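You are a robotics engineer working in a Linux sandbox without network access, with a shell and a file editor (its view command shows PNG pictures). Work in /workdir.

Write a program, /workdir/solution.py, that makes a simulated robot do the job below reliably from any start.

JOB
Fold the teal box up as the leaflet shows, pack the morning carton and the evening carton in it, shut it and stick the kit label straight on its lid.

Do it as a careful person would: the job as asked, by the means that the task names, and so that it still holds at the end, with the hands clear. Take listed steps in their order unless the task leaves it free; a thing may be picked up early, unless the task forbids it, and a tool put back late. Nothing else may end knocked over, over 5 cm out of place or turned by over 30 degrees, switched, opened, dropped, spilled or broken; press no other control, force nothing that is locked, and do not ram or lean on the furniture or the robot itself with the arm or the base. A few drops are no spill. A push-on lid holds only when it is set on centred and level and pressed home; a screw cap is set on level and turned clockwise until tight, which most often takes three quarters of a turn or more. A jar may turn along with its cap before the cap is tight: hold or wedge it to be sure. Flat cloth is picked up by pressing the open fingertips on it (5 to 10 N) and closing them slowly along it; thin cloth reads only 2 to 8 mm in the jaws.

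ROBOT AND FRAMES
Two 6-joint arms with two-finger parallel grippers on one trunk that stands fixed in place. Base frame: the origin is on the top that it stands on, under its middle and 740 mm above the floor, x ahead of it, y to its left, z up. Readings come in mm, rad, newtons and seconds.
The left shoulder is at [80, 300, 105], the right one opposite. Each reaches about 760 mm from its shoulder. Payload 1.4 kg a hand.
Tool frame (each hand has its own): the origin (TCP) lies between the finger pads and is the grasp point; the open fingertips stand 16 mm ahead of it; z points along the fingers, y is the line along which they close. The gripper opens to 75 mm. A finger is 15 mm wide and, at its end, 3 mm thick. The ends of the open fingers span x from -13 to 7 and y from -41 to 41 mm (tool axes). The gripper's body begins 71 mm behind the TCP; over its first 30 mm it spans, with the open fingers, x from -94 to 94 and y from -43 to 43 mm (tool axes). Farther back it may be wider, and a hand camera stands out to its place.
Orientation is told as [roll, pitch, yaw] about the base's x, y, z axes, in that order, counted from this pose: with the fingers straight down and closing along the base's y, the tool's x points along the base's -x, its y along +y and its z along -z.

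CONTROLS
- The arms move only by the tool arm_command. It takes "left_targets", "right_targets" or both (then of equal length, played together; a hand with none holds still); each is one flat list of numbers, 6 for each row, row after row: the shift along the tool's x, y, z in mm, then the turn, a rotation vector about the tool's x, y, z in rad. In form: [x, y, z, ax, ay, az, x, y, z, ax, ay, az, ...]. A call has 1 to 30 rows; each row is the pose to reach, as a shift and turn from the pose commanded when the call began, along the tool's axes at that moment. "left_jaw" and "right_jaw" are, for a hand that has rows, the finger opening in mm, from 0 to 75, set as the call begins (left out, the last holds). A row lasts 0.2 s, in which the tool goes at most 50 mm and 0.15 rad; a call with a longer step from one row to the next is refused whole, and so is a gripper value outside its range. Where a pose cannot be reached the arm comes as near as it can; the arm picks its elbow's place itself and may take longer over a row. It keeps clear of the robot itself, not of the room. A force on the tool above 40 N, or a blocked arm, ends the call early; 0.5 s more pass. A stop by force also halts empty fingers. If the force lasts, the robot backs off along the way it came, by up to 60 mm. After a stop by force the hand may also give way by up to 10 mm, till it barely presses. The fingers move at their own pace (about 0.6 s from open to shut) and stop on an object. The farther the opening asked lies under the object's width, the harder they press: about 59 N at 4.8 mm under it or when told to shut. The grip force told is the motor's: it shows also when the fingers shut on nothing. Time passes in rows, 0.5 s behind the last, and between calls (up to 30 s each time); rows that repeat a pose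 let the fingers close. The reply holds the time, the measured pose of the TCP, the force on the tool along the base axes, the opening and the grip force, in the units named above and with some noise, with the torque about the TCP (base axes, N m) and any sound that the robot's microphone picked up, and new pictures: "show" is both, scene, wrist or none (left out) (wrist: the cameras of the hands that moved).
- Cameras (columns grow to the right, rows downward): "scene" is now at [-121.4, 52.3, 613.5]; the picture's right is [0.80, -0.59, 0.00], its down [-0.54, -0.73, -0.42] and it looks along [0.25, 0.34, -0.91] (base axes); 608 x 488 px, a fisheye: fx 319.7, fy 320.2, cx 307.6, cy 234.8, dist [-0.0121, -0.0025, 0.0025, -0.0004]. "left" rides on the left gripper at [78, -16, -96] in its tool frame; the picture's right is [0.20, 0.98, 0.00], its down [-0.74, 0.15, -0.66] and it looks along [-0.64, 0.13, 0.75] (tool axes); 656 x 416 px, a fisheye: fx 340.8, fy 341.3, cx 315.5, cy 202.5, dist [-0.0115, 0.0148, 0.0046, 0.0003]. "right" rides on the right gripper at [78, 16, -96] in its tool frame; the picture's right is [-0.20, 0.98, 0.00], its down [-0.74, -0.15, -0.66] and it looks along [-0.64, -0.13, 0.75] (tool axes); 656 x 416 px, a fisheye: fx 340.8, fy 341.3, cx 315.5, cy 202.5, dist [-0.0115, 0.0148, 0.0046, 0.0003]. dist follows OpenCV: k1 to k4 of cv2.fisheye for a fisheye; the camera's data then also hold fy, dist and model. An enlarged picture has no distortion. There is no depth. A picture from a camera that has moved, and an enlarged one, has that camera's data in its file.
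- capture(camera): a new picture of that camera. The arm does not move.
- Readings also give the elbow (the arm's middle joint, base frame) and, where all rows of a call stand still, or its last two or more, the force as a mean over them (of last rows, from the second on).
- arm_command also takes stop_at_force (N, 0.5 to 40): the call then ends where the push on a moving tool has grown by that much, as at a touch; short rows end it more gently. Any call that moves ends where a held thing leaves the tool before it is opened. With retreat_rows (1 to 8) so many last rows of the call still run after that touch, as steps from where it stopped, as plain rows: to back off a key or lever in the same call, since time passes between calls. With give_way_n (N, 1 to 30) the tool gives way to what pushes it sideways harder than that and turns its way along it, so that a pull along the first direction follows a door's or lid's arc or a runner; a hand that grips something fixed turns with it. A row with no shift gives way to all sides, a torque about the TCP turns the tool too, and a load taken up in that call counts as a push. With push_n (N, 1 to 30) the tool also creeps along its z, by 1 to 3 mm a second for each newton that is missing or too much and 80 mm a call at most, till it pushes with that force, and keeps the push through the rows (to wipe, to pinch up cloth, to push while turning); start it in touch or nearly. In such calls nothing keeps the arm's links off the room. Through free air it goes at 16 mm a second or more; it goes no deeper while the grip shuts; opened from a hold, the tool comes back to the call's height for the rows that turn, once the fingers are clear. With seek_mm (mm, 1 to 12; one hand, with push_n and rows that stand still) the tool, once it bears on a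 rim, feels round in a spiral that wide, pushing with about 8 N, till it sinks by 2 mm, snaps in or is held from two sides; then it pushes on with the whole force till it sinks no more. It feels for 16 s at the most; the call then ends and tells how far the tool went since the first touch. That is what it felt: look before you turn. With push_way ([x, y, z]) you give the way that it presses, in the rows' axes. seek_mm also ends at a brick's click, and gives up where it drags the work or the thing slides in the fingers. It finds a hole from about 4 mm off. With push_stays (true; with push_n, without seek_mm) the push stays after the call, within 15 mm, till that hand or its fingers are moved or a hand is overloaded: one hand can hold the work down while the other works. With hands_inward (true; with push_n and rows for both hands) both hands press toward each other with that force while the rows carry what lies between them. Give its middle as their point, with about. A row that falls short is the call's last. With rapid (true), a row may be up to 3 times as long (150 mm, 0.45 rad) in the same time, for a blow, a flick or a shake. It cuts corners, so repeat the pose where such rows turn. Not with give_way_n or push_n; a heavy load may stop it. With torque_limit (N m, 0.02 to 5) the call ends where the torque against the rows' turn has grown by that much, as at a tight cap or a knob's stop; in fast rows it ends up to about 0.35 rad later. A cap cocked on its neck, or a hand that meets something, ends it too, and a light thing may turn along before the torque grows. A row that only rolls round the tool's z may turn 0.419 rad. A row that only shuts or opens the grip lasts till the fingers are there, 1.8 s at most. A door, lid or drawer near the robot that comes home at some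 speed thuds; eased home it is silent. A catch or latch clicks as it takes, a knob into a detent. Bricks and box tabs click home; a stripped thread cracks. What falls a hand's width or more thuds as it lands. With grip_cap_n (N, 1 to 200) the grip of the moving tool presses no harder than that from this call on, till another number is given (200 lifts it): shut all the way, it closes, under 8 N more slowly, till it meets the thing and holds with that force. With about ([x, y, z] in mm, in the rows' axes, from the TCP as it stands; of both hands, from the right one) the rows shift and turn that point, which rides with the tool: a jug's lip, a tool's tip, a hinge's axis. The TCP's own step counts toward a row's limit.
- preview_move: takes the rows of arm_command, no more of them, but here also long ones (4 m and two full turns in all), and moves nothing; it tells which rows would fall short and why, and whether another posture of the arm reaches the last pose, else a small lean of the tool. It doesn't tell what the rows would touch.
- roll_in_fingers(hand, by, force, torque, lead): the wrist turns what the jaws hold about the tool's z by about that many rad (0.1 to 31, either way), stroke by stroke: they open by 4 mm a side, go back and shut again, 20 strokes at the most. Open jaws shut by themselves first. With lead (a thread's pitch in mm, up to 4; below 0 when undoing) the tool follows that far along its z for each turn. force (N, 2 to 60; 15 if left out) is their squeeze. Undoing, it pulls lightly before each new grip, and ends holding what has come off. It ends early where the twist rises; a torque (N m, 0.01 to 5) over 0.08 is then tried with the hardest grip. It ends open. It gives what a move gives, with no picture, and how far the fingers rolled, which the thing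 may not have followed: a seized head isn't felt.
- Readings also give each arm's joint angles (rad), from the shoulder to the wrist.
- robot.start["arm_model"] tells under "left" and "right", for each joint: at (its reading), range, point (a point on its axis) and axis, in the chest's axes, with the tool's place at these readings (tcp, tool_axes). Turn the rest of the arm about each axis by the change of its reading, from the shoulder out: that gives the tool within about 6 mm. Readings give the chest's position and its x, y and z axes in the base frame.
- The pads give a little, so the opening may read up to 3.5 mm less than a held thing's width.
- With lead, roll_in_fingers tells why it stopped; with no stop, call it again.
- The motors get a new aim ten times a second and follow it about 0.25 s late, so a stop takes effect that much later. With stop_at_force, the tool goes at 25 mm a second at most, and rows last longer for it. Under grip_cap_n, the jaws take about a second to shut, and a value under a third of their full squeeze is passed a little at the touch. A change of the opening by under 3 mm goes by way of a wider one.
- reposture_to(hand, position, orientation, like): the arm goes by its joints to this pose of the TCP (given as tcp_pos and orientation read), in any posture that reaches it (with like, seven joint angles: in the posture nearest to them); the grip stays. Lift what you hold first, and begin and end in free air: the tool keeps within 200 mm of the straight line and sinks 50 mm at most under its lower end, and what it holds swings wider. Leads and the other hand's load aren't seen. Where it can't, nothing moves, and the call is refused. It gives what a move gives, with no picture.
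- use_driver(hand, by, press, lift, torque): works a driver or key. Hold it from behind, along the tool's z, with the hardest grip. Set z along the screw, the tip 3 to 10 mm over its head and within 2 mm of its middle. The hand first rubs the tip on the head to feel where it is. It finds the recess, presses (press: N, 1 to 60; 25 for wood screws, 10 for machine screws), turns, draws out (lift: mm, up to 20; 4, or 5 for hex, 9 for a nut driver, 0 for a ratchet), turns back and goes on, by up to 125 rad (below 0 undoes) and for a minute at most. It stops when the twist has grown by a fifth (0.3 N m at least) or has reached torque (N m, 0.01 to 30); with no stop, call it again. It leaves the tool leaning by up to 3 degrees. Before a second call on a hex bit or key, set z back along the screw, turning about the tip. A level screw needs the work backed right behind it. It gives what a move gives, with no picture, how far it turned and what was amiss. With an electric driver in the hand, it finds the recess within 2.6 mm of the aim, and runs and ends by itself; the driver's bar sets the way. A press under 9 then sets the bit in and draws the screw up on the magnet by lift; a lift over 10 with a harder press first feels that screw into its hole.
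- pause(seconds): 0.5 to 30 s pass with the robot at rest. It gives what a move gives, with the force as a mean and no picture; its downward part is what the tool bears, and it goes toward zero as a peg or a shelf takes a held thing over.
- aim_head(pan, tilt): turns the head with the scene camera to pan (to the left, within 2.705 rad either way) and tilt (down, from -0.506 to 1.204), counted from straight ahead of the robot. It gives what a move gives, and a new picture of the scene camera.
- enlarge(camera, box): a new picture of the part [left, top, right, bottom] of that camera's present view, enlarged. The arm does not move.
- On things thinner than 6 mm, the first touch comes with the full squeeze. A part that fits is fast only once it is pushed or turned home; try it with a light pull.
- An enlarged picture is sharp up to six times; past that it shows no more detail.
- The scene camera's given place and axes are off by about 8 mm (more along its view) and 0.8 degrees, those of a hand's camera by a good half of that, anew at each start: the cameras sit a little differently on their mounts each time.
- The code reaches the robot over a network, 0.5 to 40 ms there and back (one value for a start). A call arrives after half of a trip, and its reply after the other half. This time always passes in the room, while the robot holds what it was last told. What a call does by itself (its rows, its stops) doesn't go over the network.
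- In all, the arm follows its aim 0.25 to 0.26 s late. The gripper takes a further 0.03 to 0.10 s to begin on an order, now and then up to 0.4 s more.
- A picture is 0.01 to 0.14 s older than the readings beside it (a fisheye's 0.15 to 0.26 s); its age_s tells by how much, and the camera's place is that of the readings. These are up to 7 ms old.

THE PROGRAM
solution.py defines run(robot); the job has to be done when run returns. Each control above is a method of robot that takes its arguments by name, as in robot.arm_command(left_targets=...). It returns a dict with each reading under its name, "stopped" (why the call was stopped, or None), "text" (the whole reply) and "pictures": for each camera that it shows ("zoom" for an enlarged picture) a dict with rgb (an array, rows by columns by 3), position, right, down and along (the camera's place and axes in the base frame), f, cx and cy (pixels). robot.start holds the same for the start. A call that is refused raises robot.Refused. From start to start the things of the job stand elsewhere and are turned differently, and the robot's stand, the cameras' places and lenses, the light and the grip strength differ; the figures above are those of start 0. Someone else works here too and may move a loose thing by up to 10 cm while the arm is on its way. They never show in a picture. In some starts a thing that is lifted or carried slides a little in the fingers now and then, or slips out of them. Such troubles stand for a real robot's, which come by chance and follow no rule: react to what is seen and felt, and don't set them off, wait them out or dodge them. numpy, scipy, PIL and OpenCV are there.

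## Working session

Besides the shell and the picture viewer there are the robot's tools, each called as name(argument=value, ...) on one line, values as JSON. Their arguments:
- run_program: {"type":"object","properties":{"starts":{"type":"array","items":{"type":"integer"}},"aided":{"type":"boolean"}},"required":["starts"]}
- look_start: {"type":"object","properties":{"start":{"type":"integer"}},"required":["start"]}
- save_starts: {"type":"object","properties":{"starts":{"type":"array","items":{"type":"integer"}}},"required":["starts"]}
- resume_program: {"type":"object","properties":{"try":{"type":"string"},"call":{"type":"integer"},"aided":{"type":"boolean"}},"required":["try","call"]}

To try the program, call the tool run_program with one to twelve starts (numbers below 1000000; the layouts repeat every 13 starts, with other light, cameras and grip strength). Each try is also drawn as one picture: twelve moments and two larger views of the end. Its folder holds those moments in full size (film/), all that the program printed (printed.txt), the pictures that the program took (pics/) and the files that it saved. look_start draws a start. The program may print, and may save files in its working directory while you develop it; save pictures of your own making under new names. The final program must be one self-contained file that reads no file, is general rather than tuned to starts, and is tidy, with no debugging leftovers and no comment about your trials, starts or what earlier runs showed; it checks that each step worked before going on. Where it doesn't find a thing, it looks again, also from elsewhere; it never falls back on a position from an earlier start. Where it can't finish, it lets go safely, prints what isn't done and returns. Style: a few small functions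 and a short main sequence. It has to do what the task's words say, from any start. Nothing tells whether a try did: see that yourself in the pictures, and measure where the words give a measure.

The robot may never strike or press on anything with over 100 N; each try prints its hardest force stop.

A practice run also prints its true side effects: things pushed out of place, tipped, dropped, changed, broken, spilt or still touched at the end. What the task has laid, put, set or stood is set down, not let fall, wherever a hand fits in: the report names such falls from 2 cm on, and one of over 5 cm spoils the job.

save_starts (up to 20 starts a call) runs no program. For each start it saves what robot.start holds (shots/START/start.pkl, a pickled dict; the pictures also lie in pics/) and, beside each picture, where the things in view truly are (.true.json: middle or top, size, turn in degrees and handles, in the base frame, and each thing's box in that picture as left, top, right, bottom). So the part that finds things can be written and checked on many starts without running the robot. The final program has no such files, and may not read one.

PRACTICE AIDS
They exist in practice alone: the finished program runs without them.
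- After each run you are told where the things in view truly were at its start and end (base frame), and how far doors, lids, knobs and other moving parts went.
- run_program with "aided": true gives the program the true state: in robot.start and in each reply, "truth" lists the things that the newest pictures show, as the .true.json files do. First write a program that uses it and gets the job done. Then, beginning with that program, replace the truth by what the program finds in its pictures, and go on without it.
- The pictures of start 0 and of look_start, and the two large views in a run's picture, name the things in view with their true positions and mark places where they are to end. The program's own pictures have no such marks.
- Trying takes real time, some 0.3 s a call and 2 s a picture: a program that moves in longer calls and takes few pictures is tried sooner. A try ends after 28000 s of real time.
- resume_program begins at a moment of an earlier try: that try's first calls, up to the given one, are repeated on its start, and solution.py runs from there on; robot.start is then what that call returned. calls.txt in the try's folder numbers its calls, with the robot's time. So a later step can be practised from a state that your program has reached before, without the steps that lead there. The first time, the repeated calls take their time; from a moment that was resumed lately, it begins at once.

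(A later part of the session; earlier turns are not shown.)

```bash
cd /workdir/dev; cat kin.py box.py rig.py
```

```text
import numpy as np
from scipy.spatial.transform import Rotation

SIDE = {"left": 1.0, "right": -1.0}
DOWN = np.diag([-1.0, 1.0, -1.0])
UPPER_ARM, FOREARM, FOREARM_BEND = 264.0, np.hypot(245.0, 60.0), np.arctan2(60.0, 245.0)
WRIST, HAND, CRANK = 74.0, 166.3, 44.0
LOW = np.array([-2.0, -1.536, 0.6, -1.536, 0.035, -2.059])
HIGH = np.array([1.85, 2.059, 3.054, 1.536, 3.107, 2.059])


def turn(axis, angle):
    c, s = np.cos(angle), np.sin(angle)
    i, j = {"x": (1, 2), "y": (2, 0), "z": (0, 1)}[axis]
    T = np.eye(4)
    T[i, i], T[i, j], T[j, i], T[j, j] = c, -s, s, c
    return T


def shift(x=0.0, y=0.0, z=0.0):
    T = np.eye(4)
    T[:3, 3] = x, y, z
    return T


def frame(R, p):
    T = np.eye(4)
    T[:3, :3], T[:3, 3] = R, p
    return T


def inverse(T):
    return frame(T[:3, :3].T, -T[:3, :3].T @ T[:3, 3])


def carry(T, points):
    return np.asarray(points, float) @ T[:3, :3].T + T[:3, 3]


def unit(v):
    v = np.asarray(v, float)
    return v / np.linalg.norm(v, axis=-1, keepdims=True)


def to_row(T):
    return np.r_[T[:3, 3], Rotation.from_matrix(T[:3, :3]).as_rotvec()]


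def from_row(row):
    return frame(Rotation.from_rotvec(row[3:6]).as_matrix(), row[:3])


def links(hand, q):
    """Frames of shoulder, elbow, wrist, hand root and tool at the joint angles q."""
    s = SIDE[hand]
    shoulder = shift(60, 300 * s, 105) @ turn("z", -s * q[0]) @ shift(20) @ turn("y", q[1])
    elbow = shoulder @ shift(z=UPPER_ARM) @ turn("y", q[2] - np.pi / 2)
    wrist = elbow @ shift(245, 0, 60) @ turn("y", q[3])
    root = wrist @ shift(WRIST) @ turn("z", s * (q[4] - np.pi / 2))
    tool = root @ turn("x", -s * q[5]) @ shift(HAND, 0, -CRANK) @ turn("y", np.pi / 2)
    return shoulder, elbow, wrist, root, tool


def forward(hand, q):
    return links(hand, q)[-1]


def joints(hand, T):
    """Joint angles that put the tool at T, whether or not they lie within their ranges."""
    s = SIDE[hand]
    root = carry(T, [-CRANK, 0, -HAND]) - [60, 300 * s, 105]
    heading = np.arctan2(root[1], root[0])
    R = turn("z", -heading)[:3, :3] @ T[:3, :3]
    swing, pitch = np.arcsin(np.clip(R[1, 2], -1, 1)), np.arctan2(-R[2, 2], R[0, 2])
    out = np.hypot(root[0], root[1]) - 20 - WRIST * np.cos(pitch)
    up = root[2] + WRIST * np.sin(pitch)
    bend = np.arccos(np.clip((out**2 + up**2 - UPPER_ARM**2 - FOREARM**2) / (2 * UPPER_ARM * FOREARM), -1, 1))
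    lean = np.arctan2(out, up) - np.arctan2(FOREARM * np.sin(bend), UPPER_ARM + FOREARM * np.cos(bend))
    elbow = bend + FOREARM_BEND
    x = ((turn("y", pitch) @ turn("z", swing))[:3, :3].T @ R)[:, 0]
    return np.array([-s * heading, lean, elbow, pitch - lean - elbow + np.pi / 2, np.pi / 2 + s * swing, -s * np.arctan2(x[1], -x[2])])


def margin(hand, T):
    q = joints(hand, T)
    return min((q - LOW).min(), (HIGH - q).min())


def rpy_pose(p, rpy):
    return frame(Rotation.from_euler("xyz", rpy).as_matrix() @ DOWN, p)


def pose_rpy(T):
    return Rotation.from_matrix(T[:3, :3] @ DOWN).as_euler("xyz")


def aim(p, z, x):
    """Pose at p with the fingers along z and the camera's side as near to x as may be."""
    z = unit(z)
    y = unit(np.cross(z, x))
    return frame(np.c_[np.cross(y, z), y, z], p)


def between(A, B, step=20.0, swing=0.1, least=1):
    """Poses on the straight way from A (left out) to B."""
    row = to_row(inverse(A) @ B)
    n = int(np.ceil(max(np.linalg.norm(row[:3]) / step, np.linalg.norm(row[3:]) / swing, least, 1)))
    return [A @ from_row(row * (i + 1) / n) for i in range(n)]


def jacobian(hand, q, point):
    """How a point that rides with the tool moves and how the tool turns with each joint."""
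    s = SIDE[hand]
    shoulder, elbow, wrist, root, _ = links(hand, q)
    axes = np.array([[0, 0, -s], shoulder[:3, 1], elbow[:3, 1], wrist[:3, 1], s * root[:3, 2], -s * root[:3, 0]])
    pivots = np.array([[60, 300 * s, 0]] + [F[:3, 3] for F in (shoulder, elbow, wrist, root, root)])
    return np.c_[np.cross(axes, point - pivots), axes].T
from kin import *

CARD = 3.0
# Panels of the flat blank: parent, direction from the crease, distance of the crease, corners counter-clockwise.
# The box's x points to its right, its y to the lid. Middle panels give their right half alone.
MIDDLE_PANELS = {
    "base": (None, (0, 1), 0, [(88.2, -51.5), (88.2, 51.5)]),
    "front": ("base", (0, -1), 51.5, [(85, -110.3), (85, -51.5)]),
    "back": ("base", (0, 1), 51.5, [(85, 51.5), (85, 110.5)]),
    "lid": ("back", (0, 1), 110.5, [(76.6, 110.5), (76.6, 210)]),
    "tuck": ("lid", (0, 1), 210, [(72.8, 210), (72.8, 242.5), (71.2, 250), (66.8, 256.4), (60.4, 260.7), (52.8, 262.3)]),
}
SIDE_PANELS = {
    "outer": ("base", 88.2, [(88.2, -53), (147.3, -53), (147.3, 53), (88.2, 53)]),
    "top": ("outer", 147.3, [(147.3, -49), (154.1, -48.6), (154.1, 48.6), (147.3, 49)]),
    "inner": ("top", 154.1, [(154.1, -48.6), (210.5, -45.7), (210.5, 45.7), (154.1, 48.6)]),
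    "front ear": ("front", 85, [(85, -108), (107, -106.7), (131.1, -92.5), (131.1, -58.5), (127.5, -54.8), (85, -54.8)]),
    "back ear": ("back", 85, [(85, 54.8), (127.5, 54.8), (131.1, 58.5), (131.1, 92.5), (107, 106.7), (85, 108)]),
    "wing": ("lid", 76.6, [(76.6, 112.5), (84, 113.3), (92, 117), (102, 124), (111, 133), (120, 144), (127, 155.3),
                           (127, 186), (76.6, 203.5)]),
}


def list_panels():
    panels = {name: (parent, way, at, half + [(-x, y) for x, y in half[::-1]])
              for name, (parent, way, at, half) in MIDDLE_PANELS.items()}
    for side, s in (("right", 1), ("left", -1)):
        for name, (parent, at, corners) in SIDE_PANELS.items():
            parent = f"{side} {parent}" if parent in SIDE_PANELS else parent
            panels[f"{side} {name}"] = (parent, (s, 0), at, [(s * x, y) for x, y in corners[::s]])
    return panels


def list_rims(step=5.0):
    """Points along all panels' edges: the panel's number, the point and the edge's direction."""
    rims = []
    for number, (*_, corners) in enumerate(PANELS.values()):
        ring = np.c_[corners, np.zeros(len(corners))]
        for a, b in zip(ring, np.roll(ring, -1, 0)):
            n = max(1, int(np.linalg.norm(b - a) / step))
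            rims += [(number, a + t * (b - a), unit(b - a) * (t > 0)) for t in np.r_[0, (np.arange(n) + 0.5) / n]]
    return [np.array(column) for column in zip(*rims)]


PANELS = list_panels()
RIM_PANEL, RIM_POINT, RIM_WAY = list_rims()


def panel_frames(folds):
    """Where each panel's flat coordinates have gone, given the creases' angles in degrees."""
    frames = {}
    for name, (parent, (dx, dy), at, _) in PANELS.items():
        crease, angle = shift(dx * at, dy * at, CARD / 2), np.radians(folds.get(name, 0))
        bend = turn("x", dy * angle) if dy else turn("y", -dx * angle)
        frames[name] = frames.get(parent, np.eye(4)) @ crease @ bend @ inverse(crease)
    return frames


def folded(folds, panels, points):
    frames = np.array(list(panel_frames(folds).values()))[panels]
    return np.einsum("nij,nj->ni", frames[:, :3, :3], points) + frames[:, :3, 3]


def place(x, y, yaw):
    return shift(x, y) @ turn("z", yaw)


def place_of(T):
    return np.array([T[0, 3], T[1, 3], np.arctan2(T[1, 0], T[0, 0])])
from cal import *

FRICTION = np.array([0.003, 0.0105, 0.010, 0.005, 0.007, 0.006])
STIFFNESS = np.array([80.0, 80.0, 80.0, 10.0, 10.0, 10.0])
PARKED = np.array([-0.3, -0.3, 1.75, 1.1, 1.57, 0.0])
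UPRIGHT = aim([0, 0, 0], [0, 0, -1], [0, -1, 0])
TIP, CORNER = (0.5, 0.0, 16.0), (5.8, 0.0, 16.0)
# Balls that cover fingers, wrist, camera, gripper and arm: link, middle and radius.
BALLS = [(4, (-18, 0, -28), 26), (3, (0, 0, 0), 44), (2, (74, 0, 62), 44), (2, (15, 0, 20), 50), (4, (87, -18, -108), 21),
         (4, (-44, 0, -115), 36), *((4, (x, y, -74), 29) for x in (-77, -11) for y in (-25, 25)),
         *((1, (x, 0, 60), 40) for x in (60, 105, 150, 195)), (1, (0, 0, 0), 55), (0, (0, 0, 205), 42)]


class Trouble(Exception):
    pass


def balls(hand, q, jaw=None):
    """The balls' middles and radii; given the jaw's opening, with two more round the fingertips."""
    frames, tips = links(hand, q), [] if jaw is None else [(4, (-3, s * jaw / 2, 3), 14) for s in (1, -1)]
    return np.array([[*carry(frames[i], np.multiply(c, [1, SIDE[hand], 1])), r] for i, c, r in BALLS + tips])


def gap(a, b):
    return (np.linalg.norm(a[:, None, :3] - b[:, :3], axis=2) - a[:, None, 3] - b[:, 3]).min()


def post_gap(a, posts):
    aside = np.linalg.norm(a[:, None, :2] - posts[:, :2], axis=2) - posts[:, 2]
    return (np.maximum(aside, a[:, None, 2] - posts[:, 3]) - a[:, None, 3]).min()


class Arm:
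    """One arm, led through stations: true poses, each with the force that the fingertips are to exert there."""

    def __init__(self, rig, hand):
        self.rig, self.hand, self.side, self.errors = rig, hand, -SIDE[hand], ERROR_MEAN
        self.hear(rig.state)
        self.restart(self.read, lost=True)

    def restart(self, sent, lost):
        self.sent, self.wanted, self.lost = sent, joints(self.hand, sent), lost
        self.drag, self.push = np.zeros(6), np.zeros(3)

    def hear(self, state):
        self.read = rpy_pose(state[self.hand + "_tcp_pos"], state[self.hand + "_orientation"])
        self.q, self.width = joints(self.hand, self.read), state[self.hand + "_gripper_width"]

    @property
    def other(self):
        return self.rig.arms["left" if self.hand == "right" else "right"]

    @property
    def strain(self):
        return joints(self.hand, self.sent) - FRICTION * self.drag - self.q

    @property
    def pose(self):
        torques = gravity_torques(self.hand, self.q) - (STIFFNESS * self.strain)[1:5]
        return true_pose(self.hand, self.errors, self.q, torques)

    @property
    def goal(self):
        return true_pose(self.hand, self.errors, self.wanted)

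    @property
    def felt(self):
        """The force that the fingertips exert, told by how far the soft joints give way."""
        levers = 1e-3 * jacobian(self.hand, self.q, carry(self.read, TIP))[:3] / (STIFFNESS * FRICTION)
        return np.linalg.lstsq(levers.T, self.strain / FRICTION, rcond=None)[0]

    def at(self, where, stance, point=TIP, push=(0, 0, 0), box=None):
        """A station in the box's frame, mirrored so that x points to this hand's own side.

        The stance gives in degrees the hand's lean outward, its lean to the front and its spin from the front outward.
        """
        mirror, (out, front, spin) = np.array([self.side, 1, 1]), np.radians(stance)
        T = shift(*mirror * where) @ turn("y", self.side * out) @ turn("x", front) @ turn("z", self.side * spin)
        box = self.rig.box if box is None else box
        return box @ T @ UPRIGHT @ shift(*-mirror[[1, 0, 2]] * point), box[:3, :3] @ (mirror * push)

    def where(self, point=TIP, pose=None):
        mirror = np.array([self.side, 1, 1])
        return mirror * carry(inverse(self.rig.box) @ (self.pose if pose is None else pose), mirror[[1, 0, 2]] * point)

    def lag(self, station):
        """How far the fingers have given way sideways from a station, in the axes that stations are given in."""
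        behind = (inverse(self.pose) @ station[0])[:2, 3]
        return [self.side, 1, 1] * (self.rig.box[:3, :3].T @ self.pose[:3, :2] @ behind)

    def room(self, T):
        """Millimetres by which a pose keeps clear of the joints' limits, the robot's own body and the things about."""
        return min(200 * (margin(self.hand, T) - 0.05), post_gap(balls(self.hand, joints(self.hand, T)), self.rig.posts()))

    def solve(self, T):
        q = joints(self.hand, T)
        for _ in range(4):
            q = joints(self.hand, T @ inverse(true_pose(self.hand, self.errors, q)) @ forward(self.hand, q))
        return np.clip(q, LOW + 0.03, HIGH - 0.03)

    def rows(self, path):
        """Rows that lead by as much as the joints' friction and the force will hold the arm back."""
        begin, rows = inverse(self.sent), []
        for T, push in path:
            q = self.solve(T)
            self.drag = np.clip(self.drag + 3 * (q - self.wanted) / FRICTION, -1, 1)
            lead = 1e-3 * push @ jacobian(self.hand, q, carry(forward(self.hand, q), TIP))[:3] / STIFFNESS
            self.wanted, self.push = q, push
            self.sent = forward(self.hand, np.clip(q + lead + FRICTION * self.drag, LOW + 0.015, HIGH - 0.015))
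            rows += to_row(begin @ self.sent).tolist()
        return rows

    def way(self, stations, step=25.0):
        path = [(self.goal, self.push)]
        for station in stations:
            T, push = station if isinstance(station, tuple) else (station, np.zeros(3))
            last, pushed = path[-1]
            poses = between(last, T, step, 0.085, np.linalg.norm(push - pushed) / 2.5)
            path += [(P, pushed + (push - pushed) * (i + 1) / len(poses)) for i, P in enumerate(poses)]
        return path[1:]

    def move(self, *stations, jaw=None, step=25.0, rest=0, **options):
        path = self.way(stations, step)
        self.rig.play({self: path + path[-1:] * rest}, jaw, **options)

    def rise(self, height, **options):
        self.move(self.goal, shift(z=height) @ self.goal, **options)

    def route(self, end):
        """Joint angles by which the arm gets to the end with the most room, straight or by way of two more postures."""
        about = [balls(self.other.hand, self.other.q, self.other.width)]
        if self.rig.box is not None:
            about.append(np.pad(carry(self.rig.box, folded(self.rig.folds, RIM_PANEL, RIM_POINT)[::3]), [(0, 0), (0, 1)]))
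        about, posts, chance = np.concatenate(about), self.rig.posts(), np.random.default_rng(0)

        def room(q):
            hand = balls(self.hand, q, self.width)
            reach = carry(turn("z", SIDE[self.hand] * q[0]) @ shift(-60, -300 * SIDE[self.hand]), hand[1, :3])[0]
            return min(gap(hand, about), post_gap(hand, posts), reach - 90)

        def shortfall(stops):
            way = np.concatenate([np.linspace(a, b, 3 + int(8 * np.abs(b - a).max()))[1:] for a, b in zip(stops, stops[1:])])
            needed = np.minimum((np.abs(way[:, None] - stops[[0, -1]]).max(2) * 40 + ends).min(1), 25)
            return np.linalg.norm(np.maximum(needed - [room(q) for q in way], 0), 4)

        stops, ends = np.linspace(self.wanted, end, 4), [room(self.wanted) - 3, room(end) - 3]
        least, spare = shortfall(stops), np.array([0.1, 0.1, 0.1, 0.1, 0.5, 0.1])
        for size in np.resize([0.1, 0.2, 0.4], 300):
            if least < 3:
                break
            change = size * (chance.normal(0, 0.6, 6) + chance.uniform(0, 2, 6) * (PARKED - stops[1:3].mean(0)))
            other = stops.copy()
            other[1:3] = np.clip(stops[1:3] + chance.uniform(0, 1, (2, 1)) * change, LOW + spare, HIGH - spare)
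            if (short := shortfall(other)) < least:
                stops, least = other, short
        if least > 25:
            raise Trouble(f"the {self.hand} arm finds no free way")
        return stops

    def travel(self, station, jaw=None):
        """Goes through free air to a station, joint by joint."""
        if self.lost:
            T = shift(z=5) @ self.read
            self.rig.call("reposture_to", hand=self.hand, position=T[:3, 3].tolist(), orientation=pose_rpy(T).tolist())
            self.restart(T, lost=False)
        stops, path = self.route(self.solve(station[0] if isinstance(station, tuple) else station)), []
        for a, b in zip(stops, stops[1:]):
            fine = [forward(self.hand, q) for q in np.linspace(a, b, 13)]
            steps = np.array([to_row(inverse(A) @ B) for A, B in zip(fine, fine[1:])]).reshape(-1, 2, 3)
            n = int(12 * (np.linalg.norm(steps, axis=2) / [36, 0.095]).max()) + 2
            path += [(true_pose(self.hand, self.errors, q), np.zeros(3)) for q in np.linspace(a, b, n)[1:]]
        self.rig.play({self: path}, jaw)

    def park(self):
        self.travel(forward(self.hand, PARKED))

    def look(self):
        self.rig.call("pause", seconds=0.5)
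        view = View(self.rig.robot.capture(camera=self.hand)["pictures"][self.hand])
        view.pose = self.pose @ mount(self.hand) @ from_row(self.errors[16:])
        return view


class Rig:
    """The robot, and what is known of the box and of the things about it."""

    def __init__(self, robot):
        self.robot, self.state = robot, robot.start
        self.arms = {hand: Arm(self, hand) for hand in SIDE}
        self.box, self.folds, self.things = None, {}, {}

    def call(self, control, **arguments):
        self.state = getattr(self.robot, control)(**arguments)
        for arm in self.arms.values():
            arm.hear(self.state)
        return self.state

    def posts(self):
        """Upright cylinders round the table, the robot's fixed parts and the things: x, y, radius and height."""
        fixed = [(0, 0, 2000, 0), (60, 300, 78, 180), (60, -300, 78, 180), (0, 0, 35, 900), (0, 0, 55, 50)]
        return np.array(fixed + [(*T[:2, 3], *((80, 76) if name == "feeder" else (48, 18))) for name, T in self.things.items()])

    def play(self, paths, jaw=None, **options):
        n = max(len(path) for path in paths.values())
        for i in range(0, n, 30):
            order = dict(options)
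            for arm, path in paths.items():
                order[arm.hand + "_targets"] = arm.rows((path + path[-1:] * n)[i:min(i + 30, n)])
                if jaw is not None and i == 0:
                    order[arm.hand + "_jaw"] = float(jaw)
            self.call("arm_command", **order)
            if self.state["stopped"] or "out of reach" in self.state["text"]:
                for arm in self.arms.values():
                    arm.restart(arm.read, lost=True)
                raise Trouble(self.state["stopped"] or "a pose was out of reach")

    def together(self, stations, jaw=None, step=25.0):
        self.play({arm: arm.way(stations(arm), step) for arm in self.arms.values()}, jaw)
```

```bash
cd /workdir/dev; cat fold.py e4.py main.py lab.py use.sh
```

```text
from lay import *
from lab import zoom, head, thing, tplace, angles  # dev

X, Y, Z = np.eye(3)
OPEN = 75.0


def locate(rig):
    if not rig.fake:
        head(rig)
        rig.box = rig.gauge @ tplace(thing(rig.state))
        rig.folds.update({k: v for k, v in angles(rig.state).items() if abs(v) > 3})
    note(rig, "located", box=True)


def ray(flat, up, angle):
    """The direction of a panel that has turned by so many degrees from flat toward up."""
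    return np.cos(np.radians(angle)) * flat + np.sin(np.radians(angle)) * up


def hold(arm, spot, force, stance=(35, 0, 90), brace=(0, 0), height=45):
    """Presses the card onto the table with the shut fingers, braced against the other hand's push."""
    def at(z, push=(0, 0, 0)):
        return arm.at((*spot, z), stance, CORNER, push)

    arm.travel(at(height), jaw=1)
    arm.move(at(20), at(12), at(7), at(CARD), at(CARD, -force * Z), at(CARD, (*brace, -force)))
    note(arm.rig, "hold", arm, point=CORNER)  # dev


def poke(arm, hinge, flat, length, stance, finger, lift, push, top):
    """Bends a panel up from the table: one open finger presses against its cut edge and takes it along by friction."""
    point = (CORNER[0], finger * OPEN / 2, CORNER[2])

    def at(angle, shifted=(0, 0, 0), force=(0, 0, 0)):
        return arm.at(hinge + length * ray(flat, Z, angle) + shifted, stance, point, force)

    def lifting(angle, share=1):
        force = lift * min(1, angle / 10) * ray(flat, Z, angle + 90) - push * ray(flat, Z, angle)
        return at(angle, bitten, share * force)

    arm.travel(at(0, 7 * flat + 40 * Z), jaw=OPEN)
    for _ in range(3):
        arm.move(*[at(0, 7 * flat + z * Z) for z in (20, 10, 5, 2)], at(0, 7 * flat, -Z), at(0, 4 * flat, -Z - flat),
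                 at(0, flat, -Z - 2 * flat), at(0, force=-1.5 * Z - push * flat), rest=1)
        bitten = arm.where(point, true_pose(arm.hand, arm.errors, arm.q)) - hinge - length * flat
        note(arm.rig, "bite", arm, point=point)  # dev
        arm.move(*[lifting(angle) for angle in np.r_[0:6:1.5, 6:top + 1:3]])
        stuck = np.dot(arm.felt, arm.push) > 0.6 * np.dot(arm.push, arm.push)
        note(arm.rig, f"lifted {stuck}", arm, point=point)  # dev
        arm.move(*[lifting(top * (0.4 + 0.6 * share), share) for share in (0.8, 0.6, 0.4, 0.2, 0)], at(0.4 * top, 9 * flat))
        if stuck:
            arm.rise(25)
            return 0.6 * (top - 10)
    raise Trouble("the finger slips off the card's edge")


def sweep(arm, panel, along, length, stance, force, top, depth=13, dwell=9):
    """Folds a bent panel over: the shut fingers reach behind its edge and follow its arc, making up for their lag."""
    folds, (_, (dx, dy), distance, _) = arm.rig.folds, PANELS[panel]
    flat, start, lag = np.array([abs(dx), dy, 0]), folds.get(panel, 0), np.zeros(3)
    hinge = distance * flat + along * (X if dy else Y) + CARD / 2 * Z

    def at(angle, force=0, shifted=(0, 0, 0)):
        upright = max(angle, 90)
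        where = hinge + length * ray(flat, Z, angle) - depth * ray(flat, Z, upright) - 4 * ray(flat, Z, upright + 90)
        way = ray(flat, Z, angle + 90) - 1.5 * max(0, np.cos(np.radians(angle))) ** 2 * ray(flat, Z, angle)
        return arm.at(where + shifted, stance(angle), CORNER, force * way)

    arm.travel(at(start, shifted=10 * flat + 35 * Z), jaw=1)
    arm.move(at(start, shifted=10 * flat), at(start), step=12)
    for angles in np.array_split(np.linspace(start + 5, top, 16), 4):
        arm.move(*[at(angle, force * min(1, (angle - start) / 25), lag) for angle in angles], step=12)
        lag = np.clip(lag + arm.lag(at(angles[-1])), -15, 15)
        folds[panel] = angles[-1]  # dev
        note(arm.rig, f"swept {angles[-1]:.0f} {lag}", arm, point=CORNER)  # dev
    arm.rig.call("pause", seconds=dwell)
    note(arm.rig, "held", arm, point=CORNER)  # dev
    folds[panel] = max(start, 0.58 * top)
    arm.move(*[at(np.interp(share, [0, 1], [folds[panel] - 10, top]), share * force) for share in np.linspace(1, 0, 9)], step=16)
    arm.rise(35)
    note(arm.rig, "released")  # dev


def hinged(point, axis, angle):
    return shift(*point) @ turn(axis, np.radians(angle)) @ shift(*np.negative(point))


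def bend_back(rig):
    worker, holder = rig.arms["right"], rig.arms["left"]
    hold(holder, (10, -10), 12, brace=(0, 1))
    hinge = np.array([95, 51.5, 0])
    if carry(rig.box, [0, 197, 0])[0] < rig.edge + 20:
        rig.folds["back"] = poke(worker, hinge, Y, 145.5, (20, -3.5, 90), -1, 1, 4, 27)
    sweep(worker, "back", 95, 145.5, lambda a: (35, -10 + 0.3 * a, 90), 1.1, 85, 18)
    holder.rise(30)
    holder.park()
    locate(rig)


def bend_front(rig):
    """Tips the box onto its back, takes the front wall that then stands in the air and folds it against the table."""
    arm, back = rig.arms["right"], rig.folds["back"]

    def on_lid(angle, above=0):
        return arm.at((40, 51.5, 5 + above) + 85 * ray(Y, Z, angle), (25, 0, 90), CORNER)

    def on_wall(tilt, slope, above=0, box=rig.box):
        box = box @ hinged((0, 51.5, 0), "x", -tilt) @ hinged((0, -51.5, 1.5), "x", tilt + 90 - slope)
        return arm.at((30, -51.5, 34 + above), (30, 0, 90), CORNER, box=box)

    arm.travel(on_lid(back, 30), jaw=1)
    arm.move(*[on_lid(angle) for angle in np.linspace(back + 10, 12, 10)], step=12)
    note(rig, "tipped", arm)  # dev
    arm.move(on_lid(12, 130), on_wall(back, back + 17, 50), jaw=60)
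    zoom(rig)  # dev
    arm.move(on_wall(back, back + 17), step=12)
    arm.move(on_wall(back, back + 17), jaw=0, rest=5, grip_cap_n=30)
    note(rig, "pinched", arm)  # dev
    zoom(rig)  # dev
    arm.move(*[on_wall(share * back, 100 + share * (back - 83)) for share in np.linspace(1, 0, 14)], rest=1)
    note(rig, "lowered", arm)  # dev
    zoom(rig)  # dev
    arm.move(on_wall(0, 75))
    arm.move(on_wall(0, 75), jaw=40, rest=2)
    arm.move(on_wall(0, 75, 50))
    rig.folds["front"] = 54
    locate(rig)


def raise_back(rig):
    worker, holder = rig.arms["right"], rig.arms["left"]
    hold(holder, (120, 0), 13, (40, 0, 0), height=30)
    sweep(worker, "back", 100, 144, lambda a: (38, 8, 90), 1.3, 142, 20)
    holder.rise(40)
    locate(rig)


def raise_front(rig):
    worker, holder = rig.arms["right"], rig.arms["left"]
    hold(holder, (40, 12), 12, (35, 12, 90), (0, -1))
    sweep(worker, "front", 45, 58.8, lambda a: (35, 15 - 0.1 * a, 90), 3.8, 162)
    holder.rise(70)
    locate(rig)


def on_front(arm, slope=91, above=0, lifted=0, force=0):
    box = shift(z=lifted) @ arm.rig.box @ hinged((0, -51.5, 1.5), "x", 90 - slope)
    return arm.at((62, -51.5, 32 + above), (33 if arm.rig.folds.get(arm.hand + " outer", 0) < 20 else 20, 0, 90), CORNER, -force * Z, box)


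def grip_front(arm):
    """Takes the front wall between the fingers, sets it upright and presses it onto the table."""
    slope = min(arm.rig.folds["front"] + 2, 90)
    arm.travel(on_front(arm, slope, 50), jaw=50)
    arm.move(on_front(arm, slope), step=14)
    arm.move(on_front(arm, slope), jaw=0, rest=5, grip_cap_n=40)
    if arm.rig.folds["front"] < 60:
        arm.move(on_front(arm, 100, force=6))
        arm.rig.call("pause", seconds=8)
        note(arm.rig, "held", arm, point=CORNER)  # dev
    arm.move(on_front(arm), on_front(arm, force=8))
    arm.rig.folds["front"] = 90
    note(arm.rig, "gripped", arm, point=CORNER)  # dev


def fold_ear(arm, wall, stance, top=150):
    s, lag = PANELS[wall][1][1], np.zeros(3)
    hinge = np.array([85, s * 51.5, 34])
    leaning = hinged((0, s * 51.5, 1.5), "x", s * (arm.rig.folds[wall] - 90))

    def at(angle, force=0, shifted=(0, 0, 0)):
        way = ray(X, -s * Y, angle + 90)
        return arm.at(carry(leaning, hinge + 34 * ray(X, -s * Y, angle) - 8 * way) + shifted, stance(angle), TIP, force * way)

    arm.travel(at(-18, shifted=30 * X + 25 * Z), jaw=1)
    arm.move(at(-18, shifted=25 * X), at(-18), step=14)
    for angles in np.array_split(np.linspace(0, top, 12), 3):
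        arm.move(*[at(angle, 1.3, lag) for angle in angles])
        lag = np.clip(lag + arm.lag(at(angles[-1])), -8, 8)
        arm.rig.folds[f"{arm.hand} {wall} ear"] = angles[-1]  # dev
        note(arm.rig, f"ear {angles[-1]:.0f}", arm)  # dev
    arm.rig.call("pause", seconds=5)
    arm.rig.folds[f"{arm.hand} {wall} ear"] = 88
    arm.move(*[at(angle) for angle in (130, 110, 90, 70)], at(70, shifted=25 * X + 35 * Z))
    note(arm.rig, "released")  # dev


def ears(rig):
    worker, holder = rig.arms["right"], rig.arms["left"]
    worker.park()
    grip_front(holder)
    locate(rig)
    fold_ear(worker, "front", lambda a: (21, 0, 90))
    fold_ear(worker, "back", lambda a: (42, 30, np.interp(a, [70, 130], [0, 80])), 158)


def roll_side(arm, holder):
    """Raises the outer side wall, rolls the inner one over it and pinches the two together till the tab clicks home."""
    def rising(angle, force=0, shifted=(0, 0, 0)):
        where = (88.2, -18, 1.5) + 104 * ray(X, Z, angle) + shifted
        return arm.at(where, (np.interp(angle, [20, 90], [42, 10]), angle / 3.5, (angle - 96) / 4), TIP, force * ray(X, Z, angle + 90))

    def rolling(angle, force=0, jaw=0):
        where = (85, -8, 60) + 40 * ray(X, Z, angle) - 5 * ray(X, Z, angle + 90)
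        return arm.at(where, (np.interp(angle, [90, 200], [10, 0]), 28, 0), (0.5, jaw / 2, 16), force * ray(X, Z, angle + 90))

    rig, side = arm.rig, arm.hand
    arm.travel(rising(10, shifted=32 * X + 50 * Z), jaw=1)
    holder.move(on_front(holder), on_front(holder, 72), on_front(holder, 72, lifted=55), step=12)
    arm.move(rising(10, shifted=32 * X), rising(10), step=14)
    note(rig, "under", arm)  # dev
    zoom(rig, (arm.side * 80, 0, 30), 70)  # dev
    rig.together(lambda a: [rising(20, 0.7)] if a is arm else [on_front(holder, 72), on_front(holder, 72, force=5)], step=9)
    note(rig, "down", arm, holder)  # dev
    for angles in ((30, 40), (50, 60), (70, 80)):
        arm.move(*[rising(angle, 0.9) for angle in angles])
        rig.folds[side + " outer"] = min(angles[-1], 90)  # dev
        note(rig, f"rising {angles[-1]}", arm)  # dev
    holder.move(on_front(holder, force=8))
    note(rig, "upright", arm, holder)  # dev
    arm.move(rising(88, 1), rising(96, 1.5))
    note(rig, "risen", arm)  # dev
    zoom(rig, (arm.side * 80, 0, 30), 70)  # dev
    arm.move(rolling(110, 2), rolling(125, 2, 25), rolling(135, 2, 50), rolling(145, 2, 70), jaw=70)
    note(rig, "opened", arm, point=(0.5, 35, 16))  # dev
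    for angles in ((155, 170, 185, 200), (215, 225, 235), (245, 255, 262)):
        arm.move(*[rolling(angle, 2.2, 70) for angle in angles])
        rig.folds[side + " top"] = rig.folds[side + " inner"] = angles[-1] / 2 - 45  # dev
        note(rig, f"rolling {angles[-1]}", arm, point=(0.5, 35, 16))  # dev
    for jaw in (55, 40, 25):
        arm.move(rolling(262, 2.2, jaw), jaw=jaw)
    note(rig, "closing", arm)  # dev
    arm.move(arm.at((84.8, -8, 20), (0, 28, 0)), jaw=0, rest=5, grip_cap_n=25)
    note(rig, "pinched", arm, holder)  # dev
    rig.call("pause", seconds=5)
    note(rig, "waited", arm)  # dev
    arm.move(arm.at((84.8, -8, 20), (0, 28, 0)), jaw=0, rest=5, grip_cap_n=200)
    note(rig, "hard", arm)  # dev
    arm.move(arm.at((84.8, -8, 20), (0, 28, 0), push=-12 * Z), rest=5)
    note(rig, "down", arm)  # dev
    arm.move(arm.at((84.8, -8, 20), (0, 28, 0)))
    arm.move(arm.at((84.8, -8, 20), (0, 28, 0)), jaw=40, rest=2)
    note(rig, "opened", arm)  # dev
    arm.rise(60)


def side1(rig):
    worker, holder = rig.arms["right"], rig.arms["left"]
    locate(rig)
    sweep(worker, "back", 110, 139, lambda a: (38, 8, 90), 0.5, 96, 20, 0.5)
    rig.folds['back'] = 78
    roll_side(worker, holder)
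    worker.park()
    zoom(rig, (80, 0, 30), 50)  # dev
    holder.move(on_front(holder))
    holder.move(on_front(holder), jaw=60, rest=2)
    holder.move(on_front(holder, above=50))
    locate(rig)
    zoom(rig, (80, 0, 30), 50)  # dev
from fold import *
from lab import *
def release_front(arm):
    arm.move(on_front(arm,78,force=6),on_front(arm,66,force=3),on_front(arm,66));arm.move(on_front(arm,66), jaw=30, rest=2);arm.move(on_front(arm,66, above=50));arm.rig.folds['front']=64;note(arm.rig,'let go')
def ears2(rig):
    worker, holder = rig.arms["left"], rig.arms["right"]
    release_front(worker);worker.park();grip_front(holder);locate(rig);rig.folds['back']=65
    fold_ear(worker, "front", lambda a: (21, 0, 90))
    fold_ear(worker, "back", lambda a: (42, 30, np.interp(a, [70, 130], [0, 80])), 158)
def rising(arm,angle, force=0, shifted=(0, 0, 0)):
    where = (88.2, -18, 1.5) + 104 * ray(X, Z, angle) + shifted
    return arm.at(where, (np.interp(angle, [20, 90], [42, 10]), angle / 3.5, (angle - 96) / 4), TIP, force * ray(X, Z, angle + 90))
def raise_side(rig):
    arm,holder=rig.arms['right'],rig.arms['left']
    holder.park();release_front(arm);arm.park();grip_front(holder);locate(rig)
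    arm.travel(rising(arm,10, shifted=32 * X + 50 * Z), jaw=1)
    holder.move(on_front(holder), on_front(holder, 72), on_front(holder, 72, lifted=55), step=12)
    arm.move(rising(arm,10, shifted=32 * X), rising(arm,10), step=14)
    rig.together(lambda a: [rising(arm,20, 0.7)] if a is arm else [on_front(holder, 72), on_front(holder, 72, force=5)], step=9)
    note(rig,'down',arm,holder)
    arm.move(*[rising(arm,angle, 0.9) for angle in range(30,95,10)])
    holder.move(on_front(holder, force=8),rest=15);note(rig,'up',arm)
    arm.move(*[rising(arm,angle) for angle in range(80,35,-10)],rising(arm,40,shifted=30*X+30*Z));note(rig,'raised')
    rig.folds['right outer']=48
    locate(rig);rig.folds['back']=65
BLADE=(-9.4,-6.5,-11.3)
def paddle(rig):
    arm,holder=rig.arms['right'],rig.arms['left']
    def on_ears(angle,push=(0,0,0),above=0): return holder.at((86,35,1.5+above)+57*ray(Y,Z,angle),(62,30,0),BLADE,push)
    release_front(holder);holder.park();locate(rig);grip_front(arm);locate(rig)
    start=rig.folds['back']+32
    holder.travel(on_ears(start,above=30),jaw=1)
    holder.move(on_ears(start,above=6),on_ears(start),on_ears(start,-4*Z),step=6);note(rig,'landed',holder,point=BLADE)
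    holder.move(*[on_ears(a,(0,0.015*(a-90),-5)) for a in np.linspace(start,126,8)],rest=1);note(rig,'dragged',holder,point=BLADE);rig.folds['back']=90
    holder.move(on_ears(128,(0,-1,-6)),on_ears(128,(0,0,-14)),rest=1);note(rig,'pressed',holder,point=BLADE)
    arm.move(on_front(arm));arm.move(on_front(arm),jaw=30,rest=2);arm.move(on_front(arm,above=50));note(rig,'left',holder,point=BLADE)
    zoom(rig,(-80,0,40),50)
def roll(rig):
    arm,holder=rig.arms['right'],rig.arms['left']
    def rolling(angle, force=0, jaw=0):
        where = (88, -8, 60.6) + 46 * ray(X, Z, angle) - 4 * ray(X, Z, angle + 90)
        return arm.at(where, (12, 28, 0), (0.5, jaw / 2, 16), force * ray(X, Z, angle + 90)-0.3*X)
    def closing(depth,lean,jaw,force=1.5,down=0):
        return arm.at((89.7+depth*np.tan(np.radians(max(0,-lean-2))),-8,60.6-depth),(lean,28,0),(0.5,-jaw/2,16),-force*X-down*Z)
    arm.travel(rising(arm,40,shifted=30*X+30*Z),jaw=1)
    arm.move(*[rising(arm,angle, 0.7) for angle in range(40,95,10)]);note(rig,'risen',arm)
    arm.move(*[rolling(a,1.4) for a in range(95,150,6)]);note(rig,'150',arm)
    arm.move(rolling(155,1.4,20),rolling(160,1.4,45),*[rolling(a,1.4,60) for a in range(165,190,4)],jaw=60);note(rig,'189',arm,point=(.5,30,16))
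    rig.folds.update({'right outer':90,'right top':90})
    arm.move(closing(13,12,46),jaw=46,rest=2);note(rig,'46',arm,point=(.5,-23,16))
    def n(t): note(rig,t+f' g{rig.state["right_gripper_force"]}',arm)
    arm.move(closing(18,12,46),rest=2);n('18')
    rig.call('pause',seconds=9);n('held')
    rig.folds['right inner']=90
    arm.move(closing(26,4,46),closing(38,-3,46,1,4),step=8);n('38')
    arm.move(closing(46,-3,38,0.5,3),jaw=38);n('38')
    try: arm.move(closing(48,-2,26,0.5,2),closing(48,-2,14,0,2),jaw=0,grip_cap_n=22,rest=4)
    except Trouble: pass
    n('shut')
    rig.call('pause',seconds=1);n('pause')
    for cap in (30,8):
        rig.call('arm_command',right_targets=[0.]*24,right_jaw=0,grip_cap_n=cap);n(f'cap {cap}')
    rig.call('arm_command',right_targets=[0.]*18,right_jaw=36,grip_cap_n=200);n('36')
def run(robot,upto=None): staged(robot,[('side1',ears2),('raise',raise_side),('paddle',paddle),('roll',roll),('end',0)],upto)
from fold import *
from lab import *
import lay
def cal(rig):
    survey(rig);B=rig.box
    if rig.fake:
        if not os.environ.get('LAY'): rig.box=working_place(rig);return
        Arm.look=lambda a:None;lay.sight_blank=lay.sight_fingertips=lambda *a:None;lay.fit_errors=lambda s,t,B:({h:ERROR_MEAN for h in SIDE},B,0)
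    calibrate(rig);rig.gauge=rig.box@inverse(B)
def run(robot,upto=None):
    staged(robot,[('cal',cal),('lay',lay_out),('back',bend_back),('front1',bend_front),('back2',raise_back),('ears',ears),('side1',side1),('end',lambda r:0)],upto)
"""development helpers"""
import pickle, os, re, numpy as np
from rig import *
from rig0 import Rec
np.set_printoptions(precision=1,suppress=True,linewidth=200)
LONG={'front wall':'front','back wall':'back','tuck flap':'tuck','outer wall':'outer','wall top':'top','inner wall':'inner','lid wing':'wing'}
def pname(n):
    n=n.replace('teal box ','')
    for a,b in LONG.items(): n=n.replace(a,b)
    return n
def short(n): return n if n in ('lid','tuck') else n[0].upper() if ' ' not in n else n[0]+''.join(w[0] for w in n.split()[1:]).upper()
def angles(r): return {pname(t['name']):t['now'] for t in r.get('truth',[]) if 'now' in t and t['name'].startswith('teal')}
def thing(r,name='teal box'): return ([t for t in r.get('truth',[]) if t['name']==name]+[None])[0]
def tplace(t): return place(*t['centre'][:2],np.radians(t['yaw']))
def tline(r):
    b=thing(r)
    return (f"box{[int(v) for v in b['centre']]}{b['yaw']:.0f}/{b['tilt']} ".replace(', ',',') if b else '')+' '.join(f'{short(k)}{v:.0f}' for k,v in sorted(angles(r).items()) if abs(v)>1.5)
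def fmt(v): return '('+' '.join(f'{x:.1f}' for x in v)+')'
NO=lambda:int(re.search(r'start(\d+)',os.getcwd()).group(1))
def note(rig,tag,*arms,point=TIP,box=False):
    o=''
    for a in arms:
        m=np.array([a.side,1,1]);I=inverse(rig.box);w=a.where(point)
        o+=f'{a.hand[0]}:{fmt(w)} e{fmt(w-m*carry(I@a.goal,m[[1,0,2]]*point))} F{fmt(m*(I[:3,:3]@a.felt))} w{a.width:.1f} '
    if box: o+=f'B{fmt(place_of(rig.box)*[1,1,57.3])} '+' '.join(f'{short(k)}{v:.0f}' for k,v in sorted(rig.folds.items()))+' |'
    print(f'[{rig.robot.n}]',tag,o,tline(rig.state),*rig.robot.__dict__.pop('heard',[]),file=rig.out,flush=True)
    if hasattr(rig.robot,'report'): rig.robot.report(tag)
EDGE=[350,305,320,320,0,315,0,300,315,322,367,0,320]
def survey(rig):
    import json
    no=NO()%13;T={t['name']:t for t in json.load(open(f'/workdir/shots/{no}/pics/000_scene.true.json'))['things']}
    LAB={4:(243,-424,-94),11:(185,-477,-90)};MORE={6:{},9:{}}
    lab=tplace(T['kit label']) if 'kit label' in T else place(*LAB[no][:2],np.radians(LAB[no][2]))
    rig.things={'feeder':lab@shift(y=40),**{n:tplace(T[n+' carton']) for n in ('morning','evening') if n+' carton' in T}}
    rig.edge,rig.wall_ahead,rig.wall_behind=(EDGE[no],2000,-135) if EDGE[no] else (600,405,-2000)
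    if rig.box is None:
        rig.box=tplace(T['teal box'])
        for a in rig.arms.values(): a.park()
    if not rig.fake:
        head(rig);rig.box=getattr(rig,'gauge',np.eye(4))@tplace(thing(rig.state))
    note(rig,'survey',box=True)
def head(rig): rig.scene=View(rig.call('aim_head',pan=float(np.arctan2(rig.box[1,3],400)),tilt=1.05)['pictures']['scene'])
def zoom(rig,p=(0,0,30),half=90):
    if rig.fake: return
    u,v=rig.scene.pixels(carry(rig.box,p));u=np.clip(u,half,608-half);v=np.clip(v,half,488-half)
    return View(rig.robot.enlarge(camera='scene',box=[int(u-half),int(v-half),int(u+half),int(v+half)])['pictures']['zoom'])
class Lab(Rig):
    def __init__(s,robot):
        s.fake=hasattr(type(robot),'report')
        super().__init__(robot if s.fake else Rec(robot)); s.out=open('out.txt','w');s.stage=0
        if s.fake: robot.rig=s
        if robot.start['clock']>0.5:
            d=pickle.load(open(f'/workdir/dev/saves/{NO()}_{robot.start["clock"]:.1f}.pkl','rb'));s.robot.n=d.pop('n')
            for h,a in d.pop('arms').items(): s.arms[h].__dict__.update(a);s.arms[h].hear(robot.start)
            s.__dict__.update(d)
    def save(s,name):
        if s.fake: return
        d={k:v for k,v in s.__dict__.items() if k not in ('robot','state','arms','out')};d['n']=s.robot.n
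        d['arms']={h:{k:v for k,v in a.__dict__.items() if k!='rig'} for h,a in s.arms.items()}
        pickle.dump(d,open(f'{s.state["clock"]:.1f}.save','wb'));print(f'=== call {s.robot.n} t={s.state["clock"]} next: {name}',file=s.out,flush=True)
def staged(robot,stages,upto=None):
    rig=Lab(robot);names=[n for n,_ in stages];first=names.index(rig.stage) if rig.stage else 0
    if rig.fake: stages=[s for s in stages if s[0] not in os.environ.get('SKIP','').split(',')]
    for name,f in stages[first:]:
        rig.stage=name;rig.save(name)
        if name==upto: break
        try: f(rig)
        except Exception as e:
            if rig.fake: raise
            import traceback;print('FAILED',repr(e)[:200],[f'{t.name}:{t.lineno}' for t in traceback.extract_tb(e.__traceback__)[1:]],file=rig.out,flush=True);note(rig,'then',*rig.arms.values());break
    return rig
#!/bin/sh
# use.sh MOD [UPTO]: points solution.py at dev/MOD.py and gathers the saved stages
printf 'import sys; sys.path.insert(0,"/workdir/dev")\nimport %s\ndef run(robot): %s.run(robot,"%s")\n' $1 $1 $2 > /workdir/solution.py
for f in /workdir/runs/*/*.save; do [ -f $f ] && cp -u $f /workdir/dev/saves/$(echo $f | sed 's/.*start\([0-9]*\)[^/]*\/\(.*\).save/\1_\2.pkl/'); done; true
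```

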